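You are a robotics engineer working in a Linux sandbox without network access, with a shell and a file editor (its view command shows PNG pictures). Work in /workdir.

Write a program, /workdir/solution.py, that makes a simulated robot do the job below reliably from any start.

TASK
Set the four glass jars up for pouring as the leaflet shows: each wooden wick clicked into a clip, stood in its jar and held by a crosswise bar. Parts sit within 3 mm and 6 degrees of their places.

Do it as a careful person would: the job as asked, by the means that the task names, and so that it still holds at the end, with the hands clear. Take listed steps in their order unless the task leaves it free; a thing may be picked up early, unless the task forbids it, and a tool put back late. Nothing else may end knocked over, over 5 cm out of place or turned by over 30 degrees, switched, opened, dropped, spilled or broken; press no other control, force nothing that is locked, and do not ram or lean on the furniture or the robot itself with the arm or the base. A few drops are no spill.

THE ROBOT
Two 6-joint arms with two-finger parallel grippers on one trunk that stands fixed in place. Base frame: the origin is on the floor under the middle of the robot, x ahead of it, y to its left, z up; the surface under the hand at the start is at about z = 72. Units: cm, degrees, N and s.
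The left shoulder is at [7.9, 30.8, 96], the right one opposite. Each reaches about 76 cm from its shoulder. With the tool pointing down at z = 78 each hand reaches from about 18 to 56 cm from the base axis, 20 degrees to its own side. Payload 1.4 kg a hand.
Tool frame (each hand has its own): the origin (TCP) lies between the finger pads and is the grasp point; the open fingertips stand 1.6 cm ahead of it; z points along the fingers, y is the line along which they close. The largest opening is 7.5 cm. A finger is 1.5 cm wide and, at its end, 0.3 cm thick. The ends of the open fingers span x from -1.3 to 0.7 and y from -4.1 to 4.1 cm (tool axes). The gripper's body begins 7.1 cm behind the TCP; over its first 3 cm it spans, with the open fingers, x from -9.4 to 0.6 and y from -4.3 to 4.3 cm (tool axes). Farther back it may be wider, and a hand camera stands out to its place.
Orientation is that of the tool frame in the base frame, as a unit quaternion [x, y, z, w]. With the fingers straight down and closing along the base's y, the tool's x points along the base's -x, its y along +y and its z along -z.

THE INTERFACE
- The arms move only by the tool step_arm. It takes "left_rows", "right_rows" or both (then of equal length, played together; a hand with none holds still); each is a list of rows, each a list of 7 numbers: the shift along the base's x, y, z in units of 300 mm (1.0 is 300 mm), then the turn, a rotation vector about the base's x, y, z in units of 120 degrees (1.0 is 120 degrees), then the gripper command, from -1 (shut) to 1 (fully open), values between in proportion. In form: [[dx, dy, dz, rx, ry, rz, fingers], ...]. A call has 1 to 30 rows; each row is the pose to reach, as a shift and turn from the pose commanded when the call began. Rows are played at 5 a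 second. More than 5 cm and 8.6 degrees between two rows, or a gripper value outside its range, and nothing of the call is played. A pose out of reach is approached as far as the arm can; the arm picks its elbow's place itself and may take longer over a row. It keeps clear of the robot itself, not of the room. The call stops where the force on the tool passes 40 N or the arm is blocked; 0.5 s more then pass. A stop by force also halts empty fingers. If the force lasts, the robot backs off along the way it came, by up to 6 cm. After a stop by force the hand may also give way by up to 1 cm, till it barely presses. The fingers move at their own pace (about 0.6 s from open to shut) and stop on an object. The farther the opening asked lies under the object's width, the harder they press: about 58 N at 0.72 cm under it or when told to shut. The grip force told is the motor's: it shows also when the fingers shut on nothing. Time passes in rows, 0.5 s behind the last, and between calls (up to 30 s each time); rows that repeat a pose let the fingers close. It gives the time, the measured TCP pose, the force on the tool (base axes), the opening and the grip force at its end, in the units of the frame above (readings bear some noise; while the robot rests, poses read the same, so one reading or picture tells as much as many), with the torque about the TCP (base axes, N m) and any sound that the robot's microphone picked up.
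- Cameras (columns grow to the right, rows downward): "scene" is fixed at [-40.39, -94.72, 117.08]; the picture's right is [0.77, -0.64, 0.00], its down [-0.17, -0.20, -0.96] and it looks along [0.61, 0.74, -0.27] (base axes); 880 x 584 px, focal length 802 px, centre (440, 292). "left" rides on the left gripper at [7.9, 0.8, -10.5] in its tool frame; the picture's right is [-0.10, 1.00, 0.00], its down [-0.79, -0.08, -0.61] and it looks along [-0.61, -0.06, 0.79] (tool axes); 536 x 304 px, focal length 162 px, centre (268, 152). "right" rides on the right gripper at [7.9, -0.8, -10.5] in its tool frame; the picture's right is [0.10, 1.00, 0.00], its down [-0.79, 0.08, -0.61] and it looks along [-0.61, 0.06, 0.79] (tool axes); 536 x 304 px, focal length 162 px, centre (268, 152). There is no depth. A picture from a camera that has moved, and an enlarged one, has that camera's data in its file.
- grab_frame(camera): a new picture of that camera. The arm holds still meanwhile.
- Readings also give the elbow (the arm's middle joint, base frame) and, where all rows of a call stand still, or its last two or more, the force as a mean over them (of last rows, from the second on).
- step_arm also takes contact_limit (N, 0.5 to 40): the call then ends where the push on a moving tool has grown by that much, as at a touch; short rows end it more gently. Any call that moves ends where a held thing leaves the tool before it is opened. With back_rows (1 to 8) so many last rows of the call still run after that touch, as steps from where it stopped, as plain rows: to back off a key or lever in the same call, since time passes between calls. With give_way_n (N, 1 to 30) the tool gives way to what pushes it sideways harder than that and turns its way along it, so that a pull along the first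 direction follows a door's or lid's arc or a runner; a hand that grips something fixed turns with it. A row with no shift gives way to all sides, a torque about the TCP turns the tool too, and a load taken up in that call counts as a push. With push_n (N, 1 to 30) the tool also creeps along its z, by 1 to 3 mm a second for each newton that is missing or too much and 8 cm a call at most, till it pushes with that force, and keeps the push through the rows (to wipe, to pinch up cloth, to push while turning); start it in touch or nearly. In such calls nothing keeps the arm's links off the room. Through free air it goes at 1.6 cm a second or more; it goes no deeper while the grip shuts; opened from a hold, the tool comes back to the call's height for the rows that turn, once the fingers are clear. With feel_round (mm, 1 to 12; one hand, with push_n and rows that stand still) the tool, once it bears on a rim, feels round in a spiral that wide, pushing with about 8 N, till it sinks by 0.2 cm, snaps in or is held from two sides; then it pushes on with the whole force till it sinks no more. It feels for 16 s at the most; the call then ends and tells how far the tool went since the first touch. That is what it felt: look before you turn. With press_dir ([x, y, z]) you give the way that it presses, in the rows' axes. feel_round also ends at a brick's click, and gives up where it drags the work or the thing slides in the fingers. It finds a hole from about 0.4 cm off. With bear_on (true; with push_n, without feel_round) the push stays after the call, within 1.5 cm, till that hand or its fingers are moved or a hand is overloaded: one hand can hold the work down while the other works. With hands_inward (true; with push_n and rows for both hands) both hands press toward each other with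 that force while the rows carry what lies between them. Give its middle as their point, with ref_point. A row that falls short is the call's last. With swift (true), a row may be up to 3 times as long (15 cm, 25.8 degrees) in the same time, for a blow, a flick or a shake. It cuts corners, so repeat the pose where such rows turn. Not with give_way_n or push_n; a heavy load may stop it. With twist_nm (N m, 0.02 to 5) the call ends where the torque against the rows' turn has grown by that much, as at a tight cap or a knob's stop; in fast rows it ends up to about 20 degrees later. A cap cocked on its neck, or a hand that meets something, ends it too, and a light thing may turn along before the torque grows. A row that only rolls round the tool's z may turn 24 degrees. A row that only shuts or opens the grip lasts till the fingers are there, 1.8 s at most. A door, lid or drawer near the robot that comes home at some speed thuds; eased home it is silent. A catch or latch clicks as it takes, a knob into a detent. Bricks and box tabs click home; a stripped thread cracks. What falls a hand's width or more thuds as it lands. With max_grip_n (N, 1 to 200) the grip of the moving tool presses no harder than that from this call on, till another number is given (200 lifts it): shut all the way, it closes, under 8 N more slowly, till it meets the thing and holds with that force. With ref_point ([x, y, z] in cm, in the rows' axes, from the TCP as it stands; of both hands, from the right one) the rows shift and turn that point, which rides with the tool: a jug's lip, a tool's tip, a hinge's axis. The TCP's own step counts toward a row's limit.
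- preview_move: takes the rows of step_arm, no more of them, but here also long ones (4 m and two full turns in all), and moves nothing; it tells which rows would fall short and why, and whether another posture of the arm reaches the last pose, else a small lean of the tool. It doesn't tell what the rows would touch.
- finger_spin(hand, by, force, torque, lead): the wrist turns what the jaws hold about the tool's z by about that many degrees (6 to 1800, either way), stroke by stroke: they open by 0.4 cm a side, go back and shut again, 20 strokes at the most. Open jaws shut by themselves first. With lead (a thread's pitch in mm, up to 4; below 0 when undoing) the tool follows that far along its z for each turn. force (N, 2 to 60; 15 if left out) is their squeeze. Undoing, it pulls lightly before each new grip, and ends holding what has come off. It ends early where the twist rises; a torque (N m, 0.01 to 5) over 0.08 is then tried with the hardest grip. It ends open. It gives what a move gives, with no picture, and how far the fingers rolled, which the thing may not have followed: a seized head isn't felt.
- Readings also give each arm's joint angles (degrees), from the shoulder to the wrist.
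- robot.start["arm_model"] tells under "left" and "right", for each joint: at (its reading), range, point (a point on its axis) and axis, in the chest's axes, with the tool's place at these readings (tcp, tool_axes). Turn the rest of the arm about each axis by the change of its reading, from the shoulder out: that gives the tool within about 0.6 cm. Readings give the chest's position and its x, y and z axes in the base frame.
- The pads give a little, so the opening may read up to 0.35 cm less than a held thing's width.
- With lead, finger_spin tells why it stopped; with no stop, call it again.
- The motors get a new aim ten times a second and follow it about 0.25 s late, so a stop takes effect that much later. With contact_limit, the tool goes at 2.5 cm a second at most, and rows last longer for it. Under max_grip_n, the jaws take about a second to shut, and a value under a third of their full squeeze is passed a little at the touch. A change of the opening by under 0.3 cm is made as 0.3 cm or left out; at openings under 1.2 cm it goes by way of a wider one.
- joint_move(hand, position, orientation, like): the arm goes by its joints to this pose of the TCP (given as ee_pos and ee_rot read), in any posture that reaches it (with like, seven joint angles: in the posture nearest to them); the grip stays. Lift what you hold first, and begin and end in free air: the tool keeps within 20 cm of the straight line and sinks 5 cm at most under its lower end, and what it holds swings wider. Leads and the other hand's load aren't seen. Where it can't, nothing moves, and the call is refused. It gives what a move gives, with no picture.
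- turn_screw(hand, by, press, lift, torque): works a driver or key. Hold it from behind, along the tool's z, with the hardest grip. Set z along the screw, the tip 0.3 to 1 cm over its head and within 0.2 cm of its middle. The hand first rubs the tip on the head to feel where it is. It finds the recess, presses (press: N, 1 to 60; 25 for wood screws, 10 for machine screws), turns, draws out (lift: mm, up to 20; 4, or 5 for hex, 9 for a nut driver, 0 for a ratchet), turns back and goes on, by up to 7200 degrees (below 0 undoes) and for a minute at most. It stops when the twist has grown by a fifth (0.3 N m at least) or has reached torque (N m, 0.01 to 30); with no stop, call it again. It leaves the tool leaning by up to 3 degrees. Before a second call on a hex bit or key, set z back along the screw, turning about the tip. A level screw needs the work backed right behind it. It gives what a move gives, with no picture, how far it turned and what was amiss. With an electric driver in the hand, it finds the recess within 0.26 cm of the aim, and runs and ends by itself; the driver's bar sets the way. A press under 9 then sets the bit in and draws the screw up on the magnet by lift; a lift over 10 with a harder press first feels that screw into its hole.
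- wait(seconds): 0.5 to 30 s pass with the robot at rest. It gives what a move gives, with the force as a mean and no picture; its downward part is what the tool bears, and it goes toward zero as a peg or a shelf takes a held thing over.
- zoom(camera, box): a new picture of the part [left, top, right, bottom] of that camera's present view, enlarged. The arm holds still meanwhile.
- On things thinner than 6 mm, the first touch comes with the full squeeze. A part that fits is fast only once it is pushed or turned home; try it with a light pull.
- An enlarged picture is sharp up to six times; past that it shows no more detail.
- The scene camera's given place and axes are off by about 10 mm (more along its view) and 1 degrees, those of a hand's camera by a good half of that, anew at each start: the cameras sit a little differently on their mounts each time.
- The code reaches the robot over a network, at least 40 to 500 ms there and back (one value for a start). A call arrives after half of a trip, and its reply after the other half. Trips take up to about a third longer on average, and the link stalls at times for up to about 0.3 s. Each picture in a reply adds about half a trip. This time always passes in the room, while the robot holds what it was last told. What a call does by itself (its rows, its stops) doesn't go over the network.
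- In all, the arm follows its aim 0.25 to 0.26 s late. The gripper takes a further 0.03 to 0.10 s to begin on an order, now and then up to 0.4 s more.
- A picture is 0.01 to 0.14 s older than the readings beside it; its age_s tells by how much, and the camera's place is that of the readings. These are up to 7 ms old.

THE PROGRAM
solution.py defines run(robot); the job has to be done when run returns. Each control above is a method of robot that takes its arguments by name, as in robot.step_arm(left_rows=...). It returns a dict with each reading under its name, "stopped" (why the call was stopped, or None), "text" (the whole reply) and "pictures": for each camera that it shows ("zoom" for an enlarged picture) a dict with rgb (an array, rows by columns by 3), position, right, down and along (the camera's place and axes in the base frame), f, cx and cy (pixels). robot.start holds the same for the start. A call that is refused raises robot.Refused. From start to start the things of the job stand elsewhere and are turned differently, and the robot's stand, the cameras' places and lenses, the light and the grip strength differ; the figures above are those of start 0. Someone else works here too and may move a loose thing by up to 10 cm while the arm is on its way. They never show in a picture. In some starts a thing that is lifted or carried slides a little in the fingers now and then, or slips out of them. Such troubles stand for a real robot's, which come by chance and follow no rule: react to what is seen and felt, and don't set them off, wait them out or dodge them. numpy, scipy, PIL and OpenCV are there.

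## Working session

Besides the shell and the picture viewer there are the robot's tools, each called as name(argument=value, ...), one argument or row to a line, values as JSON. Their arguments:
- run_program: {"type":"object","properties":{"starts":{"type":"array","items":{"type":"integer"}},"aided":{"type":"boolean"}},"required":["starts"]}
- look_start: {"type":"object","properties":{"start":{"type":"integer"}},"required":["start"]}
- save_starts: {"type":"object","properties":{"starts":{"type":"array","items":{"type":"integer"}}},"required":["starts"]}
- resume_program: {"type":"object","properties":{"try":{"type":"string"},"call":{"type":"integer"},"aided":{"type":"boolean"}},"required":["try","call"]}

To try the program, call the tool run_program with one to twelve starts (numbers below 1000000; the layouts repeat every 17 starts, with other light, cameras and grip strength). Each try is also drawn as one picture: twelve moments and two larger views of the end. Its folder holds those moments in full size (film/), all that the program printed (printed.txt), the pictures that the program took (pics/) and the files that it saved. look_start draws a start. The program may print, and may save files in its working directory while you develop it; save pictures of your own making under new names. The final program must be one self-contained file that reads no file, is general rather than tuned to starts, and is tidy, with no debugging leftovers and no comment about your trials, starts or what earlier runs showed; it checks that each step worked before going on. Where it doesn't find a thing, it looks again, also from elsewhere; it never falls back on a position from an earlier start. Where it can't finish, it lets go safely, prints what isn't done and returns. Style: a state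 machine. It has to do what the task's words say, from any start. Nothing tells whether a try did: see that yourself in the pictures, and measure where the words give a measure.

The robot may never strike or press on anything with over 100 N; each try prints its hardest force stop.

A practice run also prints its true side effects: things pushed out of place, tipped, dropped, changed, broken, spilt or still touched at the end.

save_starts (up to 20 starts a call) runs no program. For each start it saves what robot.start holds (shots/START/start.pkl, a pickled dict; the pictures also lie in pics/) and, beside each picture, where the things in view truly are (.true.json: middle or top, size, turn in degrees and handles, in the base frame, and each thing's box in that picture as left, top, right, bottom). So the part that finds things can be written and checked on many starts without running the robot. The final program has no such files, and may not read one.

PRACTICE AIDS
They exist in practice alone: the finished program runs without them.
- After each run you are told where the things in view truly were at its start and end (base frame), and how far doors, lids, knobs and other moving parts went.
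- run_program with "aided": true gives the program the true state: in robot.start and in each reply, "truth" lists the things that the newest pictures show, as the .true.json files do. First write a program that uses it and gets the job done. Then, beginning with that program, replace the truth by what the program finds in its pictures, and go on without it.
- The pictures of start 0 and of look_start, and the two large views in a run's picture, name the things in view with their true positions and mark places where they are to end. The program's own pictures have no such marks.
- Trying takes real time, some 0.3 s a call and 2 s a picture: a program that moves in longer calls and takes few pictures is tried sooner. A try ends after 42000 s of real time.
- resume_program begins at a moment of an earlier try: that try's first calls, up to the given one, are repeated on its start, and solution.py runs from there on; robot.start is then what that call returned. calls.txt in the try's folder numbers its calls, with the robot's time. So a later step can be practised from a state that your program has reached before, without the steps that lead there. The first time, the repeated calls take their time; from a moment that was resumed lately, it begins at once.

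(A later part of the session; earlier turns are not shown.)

View /workdir/v/m.jpg

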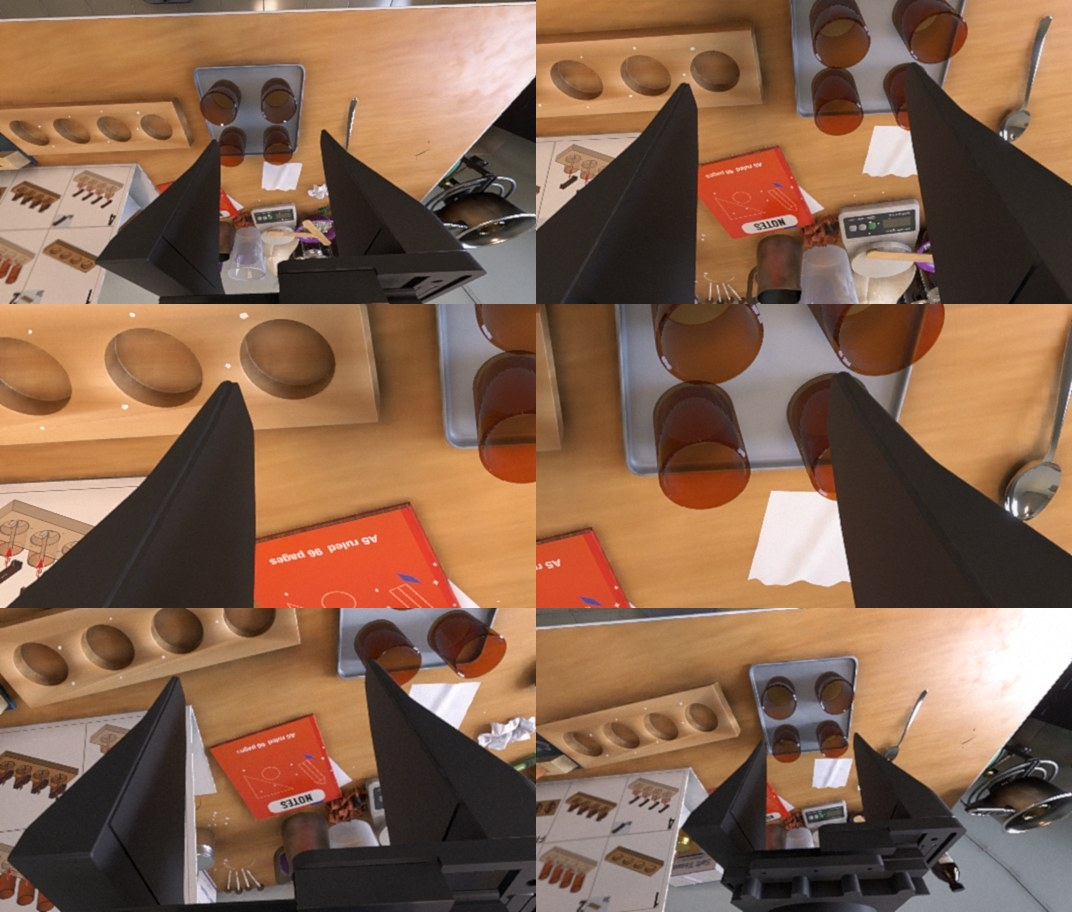

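```bash
cd /workdir && wc -l src/*.py && cat src/hand.py
```

```text
   221 src/arm.py
    30 src/dbg.py
   148 src/geo.py
   112 src/hand.py
   607 src/job.py
   299 src/models.py
   297 src/scene.py
   231 src/shape.py
   262 src/sight.py
    38 src/t_body.py
    17 src/t_hyst.py
    32 src/t_ident.py
    18 src/t_j4.py
    22 src/t_kin.py
    19 src/t_lie.py
    50 src/t_move.py
    39 src/t_pics.py
    29 src/t_pics2.py
    18 src/t_ring.py
    20 src/t_snap.py
    26 src/t_survey.py
     5 src/t_tie.py
    68 src/t_wick.py
    54 src/view.py
  2662 total


class Hand(Arm):
    """An arm with its camera, and the thing that it holds (load) by a grasp, at a pose in the tool frame (held)."""
    WRIST = (-4.3, 0.0, -24.0)

    def __init__(self, robot, side):
        super().__init__(robot, side)
        self.wide = View(robot.start["pictures"][side])
        self.mount = inverse(self.place) @ self.wide.eye
        self.shoulder = np.r_[self.chain.points[0, :2], self.chain.points[1, 2]]
        self.load, self.grasp, self.held = None, None, None

    def look(self, points=None, margin=1.0, hide=()):
        """A picture, enlarged so that it just holds the points, without the gripper and the bodies to hide."""
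        eye = self.place @ self.mount
        if points is None:
            picture = self.robot.grab_frame(camera=self.side)["pictures"][self.side]
        else:
            self.wide.eye, size = eye, self.wide.size
            pixels = self.wide.project(points).reshape(-1, 2)
            pad = margin * float(self.wide.scale(np.reshape(points, (-1, 3)).mean(0)))
            low, high = np.clip(pixels.min(0) - pad, 0, size), np.clip(pixels.max(0) + pad, 0, size)
            half = size / 2 * np.clip(np.max((high - low) / size), 1 / 6, 1)
            middle = np.clip((low + high) / 2, half, size - half)
            box = np.r_[middle - half, middle + half].tolist()
            picture = self.robot.zoom(camera=self.side, box=box)["pictures"]["zoom"]
        view = View(picture, eye)
        if hide is not None:
            for corners in [apply(self.place, block) for block in gripper_blocks(self.width)] + list(hide):
                view.hide(corners)
        return view

    def calibrate(self):
        """Find how the camera sits on the hand from the outlines of the open fingers."""
        pivot = pose(None, self.mount[:3, 3])
        shape, spread = Fingers(self.width, pivot[:3, 3]), (0.7,) * 6
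        views = [self.look(apply(self.place @ pivot, shape.points), 1.0, None)]
        views += [self.look(apply(self.place, (-0.5, side * self.width / 2, 0.0)), 3.2, None) for side in (-1, 1)]
        for view in views:
            view.eye = self.mount
        fits = [track(views[:1], shape, pivot, spread, (12,), shift(x, y, 0) @ pivot)
                for x in np.arange(-1, 1.1, 0.5) for y in np.arange(-1.5, 1.6, 0.5)]
        fits = sorted(fits, key=lambda fit: -fit.score)[:4]
        fit = best([track(views[:1], shape, pivot, spread, (8, 4, 2), fit.place) for fit in fits])
        fit = track(views, shape, pivot, spread, (4, 2, 2), fit.place)
        note('calibrate', self.side, fit.score, deg(gap(pivot, fit.place)))  #D
        if fit.score > 0.5:
            self.mount = pivot @ inverse(fit.place) @ self.mount
        return fit.score > 0.5

    def level(self, seen, height):
        """A thing seen at this pose stands upright at this height: mend the hand's pose. Gives the thing's."""
        before = self.place
        after = pose(rot(np.cross(seen[:3, 2], Z)) @ before[:3, :3], before[:3, 3])
        thing = after @ inverse(before) @ seen
        self.mend(raised(after, height - thing[2, 3]))
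        return upright(*thing[:2, 3], height, heading(thing))

    def squared(self):
        """The held pose without what flat pads rule out: it can only slide and turn in their plane."""
        square = inverse(self.grasp.tool)
        return moved(square, gap(square, self.held) * (1, 0, 1, 0, 1, 0))

    def correct(self, way):
        """The load lies so far from where it was thought to lie."""
        self.held = inverse(self.place) @ pose(None, way) @ self.carried

    def ground(self, height):
        """The load rests at this height, so it lies that much nearer or farther along the line of sight."""
        foot, eye = self.carried[:3, 3], (self.place @ self.mount)[:3, 3]
        self.correct((eye - foot) * (height - foot[2]) / (eye[2] - foot[2]))

    @property
    def gripping(self):
        """Whether the fingers stand as far apart as they do on the load."""
        return abs(self.width - self.grasp.width) < 0.5

    @property
    def carried(self):
        """The pose of the load."""
        return self.place @ self.held

    @property
    def hold(self):
        """The grasp as it has come out."""
        return replace(self.grasp, tool=inverse(self.held))

    def bringing(self, place):
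        """The pose of the tool that puts the load at this pose."""
        return place @ inverse(self.held)

    def bearing(self, place):
        return math.degrees(math.atan2(*(place[:2, 3] - self.shoulder[:2])[::-1]))

    def aside(self, place):
        """How far a pose of the tool is turned from the way that the arm points."""
        return abs(wrap(heading(place) + 180 - self.bearing(place)))

    def stretch(self, place):
        """How far the wrist lies from the shoulder at a pose of the tool."""
        return float(np.linalg.norm(apply(place, self.WRIST) - self.shoulder))

    def strain(self, place):
        """How awkward a pose of the tool is for the arm; infinite if it is out of reach."""
        if self.stretch(place) > 54:
            return math.inf
        q, left = self.chain.solve(place, Chain.REST)
        room = np.degrees(np.minimum(q - self.chain.limits[:, 0], self.chain.limits[:, 1] - q))
        if left > 0.05 or room.min() < 5 or room[2] < 28:
            return math.inf
        return float(np.sum((np.maximum(np.array([25, 25, 64, 25, 25, 25]) - room, 0) / 18) ** 2))
```

```bash
cd /workdir && cat src/view.py src/shape.py && grep -n "class Fingers" -A70 src/models.py
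```

```text
class View:
    """A picture with its camera, whose axes are right, down and along."""

    def __init__(self, picture, eye=None):
        self.rgb = np.asarray(picture["rgb"])
        axes = np.array([picture["right"], picture["down"], picture["along"]], float).T
        self.eye = pose(Rotation.from_matrix(axes).as_matrix(), picture["position"]) if eye is None else eye
        self.told = self.eye  #D
        self.f, self.centre = picture["f"], np.array([picture["cx"], picture["cy"]], float) - 0.5
        self.size = np.array(self.rgb.shape[1::-1])
        self.tone = np.log(self.rgb.astype(np.float32) + 24)
        self.hidden = np.zeros(self.rgb.shape[:2], np.uint8)
        self.blurs = {}

    def project(self, points):
        local = (np.asarray(points, float) - self.eye[:3, 3]) @ self.eye[:3, :3]
        return local[..., :2] / np.maximum(local[..., 2:], 1e-3) * self.f + self.centre

    def scale(self, point):
        """Pixels per centimetre at a point."""
        return self.f / np.maximum((np.asarray(point) - self.eye[:3, 3]) @ self.eye[:3, 2], 1.0)

    def shows(self, pixels, margin=3):
        inside = np.all((pixels >= margin) & (pixels <= self.size - 1 - margin), -1)
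        at = np.clip(pixels, 0, self.size - 1).round().astype(int)
        return inside & (self.hidden[at[..., 1], at[..., 0]] == 0)

    def hide(self, corners, margin=0.1):
        """Leave out what a convex body covers."""
        corners = corners[(corners - self.eye[:3, 3]) @ self.eye[:3, 2] > 0.5]
        if len(corners) > 2:
            hull = cv2.convexHull(np.clip(self.project(corners), -9999, 9999).round().astype(np.int32))
            cv2.fillConvexPoly(self.hidden, hull, 1)
            cv2.polylines(self.hidden, [hull], True, 1, 1 + 2 * round(margin * float(self.scale(corners.mean(0)))))

    def soft(self, blur):
        if blur not in self.blurs:
            self.blurs[blur] = cv2.GaussianBlur(self.tone, (0, 0), blur)
        return self.blurs[blur]

    def warmth(self, pixels):
        """How much redder than blue the picture is at these pixels."""
        return sample(self.soft(0.8), pixels) @ (1, 0, -1)


def sample(image, pixels):
    """The image's values at an array of pixels."""
    flat = np.asarray(pixels, np.float32).reshape(-1, 2)
    count = len(flat)
    flat = np.concatenate([flat, np.zeros((-count % 512, 2), np.float32)]).reshape(-1, 512, 2)
    values = cv2.remap(image, flat, None, cv2.INTER_LINEAR, borderMode=cv2.BORDER_REPLICATE)
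    return values.reshape((-1,) + image.shape[2:])[:count].reshape(np.shape(pixels)[:-1] + image.shape[2:])


class Shape:
    """Points along the edges of a thing, and the convex blocks that hide them."""

    def __init__(self, step, cell=0.1, middle=(0, 0, 0)):
        self.step, self.cell, self.middle = step, cell, np.array(middle, float)
        self.blocks, self.corners = [], np.zeros((0, 3))
        self.points, self.tangents = np.zeros((0, 3)), np.zeros((0, 3))

    def add(self, points, tangents):
        self.points = np.vstack([self.points, points])
        self.tangents = np.vstack([self.tangents, np.broadcast_to(tangents, np.shape(points))])

    def edge(self, a, b, step=None):
        self.add(*segment(a, b, step or self.step))

    def loop(self, corners, step=None):
        for a, b in zip(corners, np.roll(corners, -1, 0)):
            self.edge(a, b, step)

    def block(self, corners):
        self.blocks.append(np.unique(ConvexHull(corners).equations.round(6), axis=0))
        self.corners = np.vstack([self.corners, corners])

    def clear(self, points, eye):
        """Which points no block hides from the eye."""
        seen = np.ones(len(points), bool)
        way = eye - points
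        way /= np.linalg.norm(way, axis=1, keepdims=True)
        for planes in self.blocks:
            depth = points @ planes[:, :3].T + planes[:, 3] + 0.004
            slope = way @ planes[:, :3].T
            slope = np.where(np.abs(slope) < 1e-9, 1e-9, slope)
            cross = -depth / slope
            enter = np.where(slope < 0, cross, 0).max(1)
            seen &= np.maximum(enter, 0) >= np.where(slope > 0, cross, 1e9).min(1)
        return seen

    def outline(self, eye):
        seen = self.clear(self.points, eye)
        return self.points[seen], self.tangents[seen]


def segment(a, b, step):
    a, b = np.asarray(a, float), np.asarray(b, float)
    count = max(1, round(np.linalg.norm(b - a) / step))
    return a + np.outer((np.arange(count) + 0.5) / count, b - a), np.tile(unit(b - a), (count, 1))


def circle(x, y, z, radius, count):
    angles = (np.arange(count) + 0.5) * 2 * np.pi / count
    c, s = np.cos(angles), np.sin(angles)
    return np.c_[x + radius * c, y + radius * s, np.full(count, z)], np.c_[-s, c, 0 * c]


def rectangle(x0, x1, y0, y1, z):
    return np.array([(x0, y0, z), (x1, y0, z), (x1, y1, z), (x0, y1, z)], float)


def cuboid(x0, x1, y0, y1, z0, z1):
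    return np.vstack([rectangle(x0, x1, y0, y1, z0), rectangle(x0, x1, y0, y1, z1)])


def traces(view, shape, place):
    """The edge points that a view shows of a thing: own points, pixels and normals."""
    points, tangents = shape.outline(apply(inverse(place), view.eye[:3, 3]))
    world = apply(place, points)
    pixels = view.project(world)
    along = view.project(apply(place, points + 0.01 * tangents)) - pixels
    length = np.linalg.norm(along, axis=1)
    keep = view.shows(pixels) & (length > 0.002 * view.scale(world))
    along = along[keep] / length[keep, None]
    return points[keep], pixels[keep], np.c_[-along[:, 1], along[:, 0]]


def edges_near(view, pixels, normals, reach, blur):
    """For each pixel the steps in colour along its normal: offsets and strengths."""
    offsets = np.arange(-math.ceil(reach) - 2, math.ceil(reach) + 2.5, 0.5)
    along = np.c_[normals[:, 1], -normals[:, 0]]
    spots = pixels[:, None] + offsets[None, :, None] * normals[:, None]
    profile = sum(sample(view.soft(blur), spots + k * along[:, None]) for k in (-2, -1, 0, 1, 2)) / 5
    slope = np.linalg.norm(profile[:, 2:] - profile[:, :-2], axis=2) * view.shows(spots[:, 1:-1], 1)
    left, middle, right = slope[:, :-2], slope[:, 1:-1], slope[:, 2:]
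    peak = (middle > left) & (middle >= right) & (left > 0) & (right > 0)
    fine = 0.25 * (left - right) / np.minimum(left - 2 * middle + right, -1e-9)
    strength = np.where(peak, middle * blur, 0)
    order = np.argsort(-strength, 1)[:, :4]
    return np.take_along_axis(offsets[2:-2] + fine * peak, order, 1), np.take_along_axis(strength, order, 1)


@dataclass
class Fit:
    """A thing's pose as fitted to pictures, and the share of its edges that were seen there."""
    place: np.ndarray
    score: float = 0.0
    count = 0  #D


def stiffness(spread, place, pivot):
    """The weights that hold a pose to within spread (3 in cm, 3 in degrees), which is told in the pivot's frame."""
    change = np.eye(6)
    change[:3, 3:] = np.cross(np.eye(3), pivot[:3, 3] - place[:3, 3]).T
    change = np.kron(np.eye(2), pivot[:3, :3].T) @ change
    change /= (np.asarray(spread, float) * np.r_[1, 1, 1, np.radians([1, 1, 1])])[:, None]
    return change.T @ change


def track(views, shape, guess, spread, reaches=(8, 4, 2), start=None, pivot=None):
    """Fit a shape's edges to the views. spread: how far guess may be off."""
    prior = stiffness(spread, guess, guess if pivot is None else pivot)
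    place = guess if start is None else start
    for reach in reaches:
        found = []
        for view in views:
            points, pixels, normals = traces(view, shape, place)
            if len(points):
                offsets, strengths = edges_near(view, pixels, normals, reach, 0.8 if reach < 6 else 1.2)
                found.append((view, points, pixels, normals, offsets, strengths / (strengths + 0.03)))
        if sum(len(f[1]) for f in found) < 8:
            return Fit(place)
        for width in np.geomspace(reach * 0.6, max(reach * 0.25, 0.6), 5):
            matrix, vector, votes = prior.copy(), prior @ gap(place, guess), []
            for view, points, pixels, normals, offsets, strengths in found:
                world = apply(place, points)
                misses = offsets - np.sum((view.project(world) - pixels) * normals, 1)[:, None]
                weights = strengths ** 2 * np.exp(-0.5 * (misses / width) ** 2)
                nearest = weights.argmax(1)[:, None]
                miss, weight = (np.take_along_axis(a, nearest, 1)[:, 0] for a in (misses, weights))
                local = (world - view.eye[:3, 3]) @ view.eye[:3, :3]
                pull = np.c_[normals, -np.sum(normals * local[:, :2], 1) / local[:, 2]] * view.f / local[:, 2:]
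                pull = pull @ view.eye[:3, :3].T
                rows = np.c_[pull, np.cross(world - place[:3, 3], pull)]
                trust = weight / (1.5 + width) ** 2
                matrix += rows.T @ (rows * trust[:, None])
                vector += rows.T @ (trust * miss)
                votes.append(np.max(strengths * np.exp(-0.5 * (misses / 0.9) ** 2), 1))
            place = moved(place, np.linalg.solve(matrix, vector))
    votes, normals = np.concatenate(votes), np.vstack([f[3] for f in found])
    seen, every = normals.T @ (normals * votes[:, None]), normals.T @ normals
    least = linalg.eigh(seen + 2 * votes.mean() * np.eye(2), every + 2 * np.eye(2))[0][0]
    fit = Fit(place, (votes.mean() + least) / 2 * min(1.0, len(votes) / (0.2 * len(shape.points))))
    fit.count, fit.scatter = len(votes), np.linalg.inv(matrix)  #D
    return fit


def balance(directions):
    """Weights that add up to one and give the edges of either way an equal say."""
    spread = directions.T @ directions + 0.02 * len(directions) * np.eye(2) + 1e-9
    weights = np.sum(directions @ np.linalg.inv(spread) * directions, 1)
    return weights / max(weights.sum(), 1e-9)


def edge_field(view, xs, ys, height, cell):
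    """The directions (as doubled angles) of the picture's edges on a level grid."""
    grid = np.stack(np.broadcast_arrays(xs[None, :], ys[:, None], height), -1)
    pixels = view.project(grid)
    blur = float(np.clip(round(0.5 * cell * float(view.scale(grid.mean((0, 1)))), 1), 0.6, 4))
    flat = sample(view.soft(blur), pixels)
    gx, gy = (cv2.Sobel(flat, cv2.CV_32F, *order) / 8 for order in ((1, 0), (0, 1)))
    power = np.sum(gx * gx + gy * gy, 2)
    ways = np.dstack([np.sum(gx * gx - gy * gy, 2), np.sum(2 * gx * gy, 2)]) / (power + 0.04 ** 2)[..., None]
    return cv2.GaussianBlur((ways * view.shows(pixels, 2)[..., None]).astype(np.float32), (0, 0), 0.7)


def sweep(view, shape, guess, half, yaws, cell, count):
    """Places within half of guess, turned by yaws, where the picture's edges match the shape's.

    The shape is cut into level slices, and each is matched on its own plane.
    """
    eye, middle = view.eye[:3, 3], apply(guess, shape.middle)
    places = [pose(turn(Z, yaw) @ guess[:3, :3], guess[:3, 3]) for yaw in yaws]
    outlines = [shape.outline(apply(inverse(place), eye)) for place in places]
    points = np.vstack([apply(place, outline[0]) for place, outline in zip(places, outlines)])
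    tangents = np.vstack([outline[1] @ place[:3, :3].T for place, outline in zip(places, outlines)])
    owners = np.repeat(np.arange(len(places)), [len(outline[0]) for outline in outlines])
    weights = np.concatenate([balance(tangents[owners == k, :2]) for k in range(len(places))])
    weights = 0.8 * weights + 0.2 / np.bincount(owners)[owners]
    span = np.ceil(np.broadcast_to(half, 2) / cell).astype(int)
    thickness = 2.5 * max(eye[2] - middle[2], 5) / span.max()
    slices = ((points[:, 2].max() - points[:, 2]) / thickness).astype(int)
    scores = np.zeros((len(places), 2 * span[1] + 1, 2 * span[0] + 1), np.float32)
    for part in (slices == index for index in np.unique(slices)):
        height = points[part, 2].mean()
        a, b = (eye[:2] + e[:, :2] * (height - eye[2]) / np.minimum(e[:, 2:], -2)
                for e in (points[part] - eye, points[part] + 0.01 * tangents[part] - eye))
        angles = 2 * np.arctan2(*(b - a).T[::-1])
        cells = np.round((a - middle[:2]) / cell).astype(int)
        low, high = cells.min(0), cells.max(0)
        kernels = np.zeros((len(places), *(high - low + 1)[::-1], 2), np.float32)
        ways = -np.c_[np.cos(angles), np.sin(angles)] * weights[part, None]
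        np.add.at(kernels, (owners[part], *(cells - low).T[::-1]), ways)
        xs, ys = (middle[i] + cell * np.arange(low[i] - span[i], high[i] + span[i] + 1) for i in (0, 1))
        edges = edge_field(view, xs, ys, height, cell)
        scores += np.array([cv2.matchTemplate(edges, kernel, cv2.TM_CCORR) for kernel in kernels])
    peaks = np.argwhere(scores == ndimage.maximum_filter(scores, (3, 5, 5)))
    peaks = peaks[np.argsort(-scores[tuple(peaks.T)])[:count]]
    return [Fit(shift((i - span[0]) * cell, (j - span[1]) * cell, 0) @ places[k], scores[k, j, i]) for k, j, i in peaks]


def candidates(view, shape, guess, spread, half, yaws=(0,), count=4, cell=None):
    """Fits of a shape within half of guess."""
    scale = float(view.scale(apply(guess, shape.middle)))
    cell = cell or max(shape.cell, 1.2 / scale)
    reach = float(np.clip(2.5 * cell * scale, 5, 12))
    return [track([view], shape, rough.place, spread, (reach, 0.5 * reach + 1, 3, 2))
            for rough in sweep(view, shape, guess, half, yaws, cell, count)]


def best(fits):
    return max(fits, key=lambda fit: fit.score)


def polish(view, shape, fit, guess, spread):
    """A middling fit may have caught the wrong edges: try again from nearer, from farther and from beside it."""
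    if not 0.3 < fit.score < 0.7:
        return fit
    middle = apply(fit.place, shape.middle)
    axes = turn(Z, math.degrees(gap(guess, fit.place)[5])) @ guess[:3, :3]
    place, ray = pose(axes, middle - axes @ shape.middle), middle - view.eye[:3, 3]
    steps = [ray * share for share in (-0.06, -0.03, 0.03, 0.06)]
    steps += [axes @ way * length for way, length in ((X, -0.5), (X, 0.5), (X, -0.2), (X, 0.2), (Y, -0.25), (Y, 0.25))]
    other = best([track([view], shape, pose(None, step) @ place, spread, (7, 4, 2)) for step in steps])
    return other if other.score > fit.score + 0.03 else fit


def locate(view, shape, guess, spread, half=0.0, yaws=(0,), count=4):
    """The best fit of a shape at guess or within half of it."""
    fits = [track([view], shape, guess, spread, (10, 6, 3, 2))]
    fits += candidates(view, shape, guess, spread, half, yaws, count) if half else []
    return polish(view, shape, best(fits), guess, spread)
164:class Fingers(Shape):
165-    """The fingers' outlines as their own camera sees them, in the tool frame less an origin."""
166-
167-    def __init__(self, width, origin):
168-        super().__init__(0.12)
169-        outer = [(0.65, 0.22, 1.46), (0.65, 0.29, 1.16), (0.65, 0.70, -1.19), (0.65, 2.44, -5.34)]
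170-        inner = [(-0.57, 0, 1.46), (-1.33, 0, 0.66), (-1.73, 0, 0.16), (-2.42, 0, -0.84), (-4.0, 0, -3.34)]
171-        tip = [(0.65, 0.03, 1.59), (0.65, 0.15, 1.59)]
172-        for side in (-1, 1):
173-            for line, step in ((outer, None), (inner, None), (tip, 0.02)):
174-                points = np.array([(x, side * (y + width / 2), z) for x, y, z in line]) - origin
175-                for a, b in zip(points, points[1:]):
176-                    self.edge(a, b, step)
177-
178-
179-def gripper_blocks(width):
180-    """The convex parts of a gripper, in its tool frame."""
181-    sections = [(1.62, -0.6, 0.25), (0.66, -1.4, 0.42), (-1.19, -2.7, 0.75), (-5.34, -5.4, 2.5), (-7.1, -6.6, 3.0)]
182-    blocks = [cuboid(-9.4, 0.65, -4.8, 4.8, -10.5, -7.0)]
183-    for side in (-1, 1):
184-        rings = [rectangle(x, 0.66, side * width / 2, side * (width / 2 + thick), z) for z, x, thick in sections]
185-        blocks += [np.vstack(pair) for pair in zip(rings, rings[1:])]
186-    return blocks
187-
188-
189-def hand_points(width):
190-    """Points all over a gripper, its camera and its wrist, in the tool frame."""
191-    points = []
192-    for z in (1.5, 0.6, -0.5, -1.6, -2.8, -4.2, -5.6):
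193-        far, thick = (np.interp(-z, [-1.62, 1.19, 5.34], sizes) for sizes in ([-0.6, -2.7, -5.4], [0.25, 0.75, 2.5]))
194-        points += [(x, side * (width / 2 + thick), z) for x in np.linspace(far, 0.65, 3) for side in (-1, 1)]
195-    points += [(x, y, z) for x in np.linspace(-9.4, 0.6, 5) for y in (-4.8, -2.4, 0, 2.4, 4.8) for z in (-7.1, -10.1)]
196-    points += [(x, y, -11.5) for x in (3, 5) for y in (-1.5, 1.5)]
197-    points += [(x, y, z) for x in (6.4, 8.2, 10) for y in (-2.6, 0, 2.6) for z in (-9.3, -13.3)]
198-    return np.vstack([points] + [circle(0, 0, z, 4, 8)[0] for z in (-14, -19)])
199-
200-
201-@dataclass(eq=False)
202-class Grasp:
203-    """One way to hold a thing. A makeshift one only serves to set a fallen thing up again."""
204-    tool: np.ndarray            # the tool's pose in the thing's frame
205-    width: float
206-    opening: float
207-    cost: float = 0.0
208-    release: np.ndarray = field(default_factory=lambda: np.eye(4))  # its pose over the ground as it is let go
209-    rest: np.ndarray = field(default_factory=lambda: np.eye(4))     # and as it then comes to rest
210-    makeshift: bool = False
211-
212-    @property
213-    def lays(self):
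214-        """Whether it leaves the thing lying."""
215-        return tilt(self.rest) > 45
216-
217-
218-def pinch(yaw, lean, height, pad):
219-    """The tool's pose that has a point of a thing's axis between the fingers, pad ahead of the TCP."""
220-    axes = tool_axes(yaw, lean)
221-    return pose(axes, height * Z - pad * axes[:, 2])
222-
223-
224-def from_above(yaws, height, pad, width, opening, cost=0.0):
225-    return [Grasp(pinch(yaw, lean, height, pad), width, opening, cost + ((lean - 18) / 20) ** 2)
226-            for yaw in yaws for lean in (3, 12, 20, 28, 35, -6, -15)]
227-
228-
229-def bar_rolls():
230-    """Grasps that roll a bar most of the way from its side to its feet, or from its back to its side."""
231-    for side in (-1, 1):
232-        on_side = pose(turn(X, 90 * side), (0, side * 1.15, 1.1))
233-        on_back = pose(turn(X, 180), (0, 0, Bar.TOP))
234-        for yaw in (0, 180):
```

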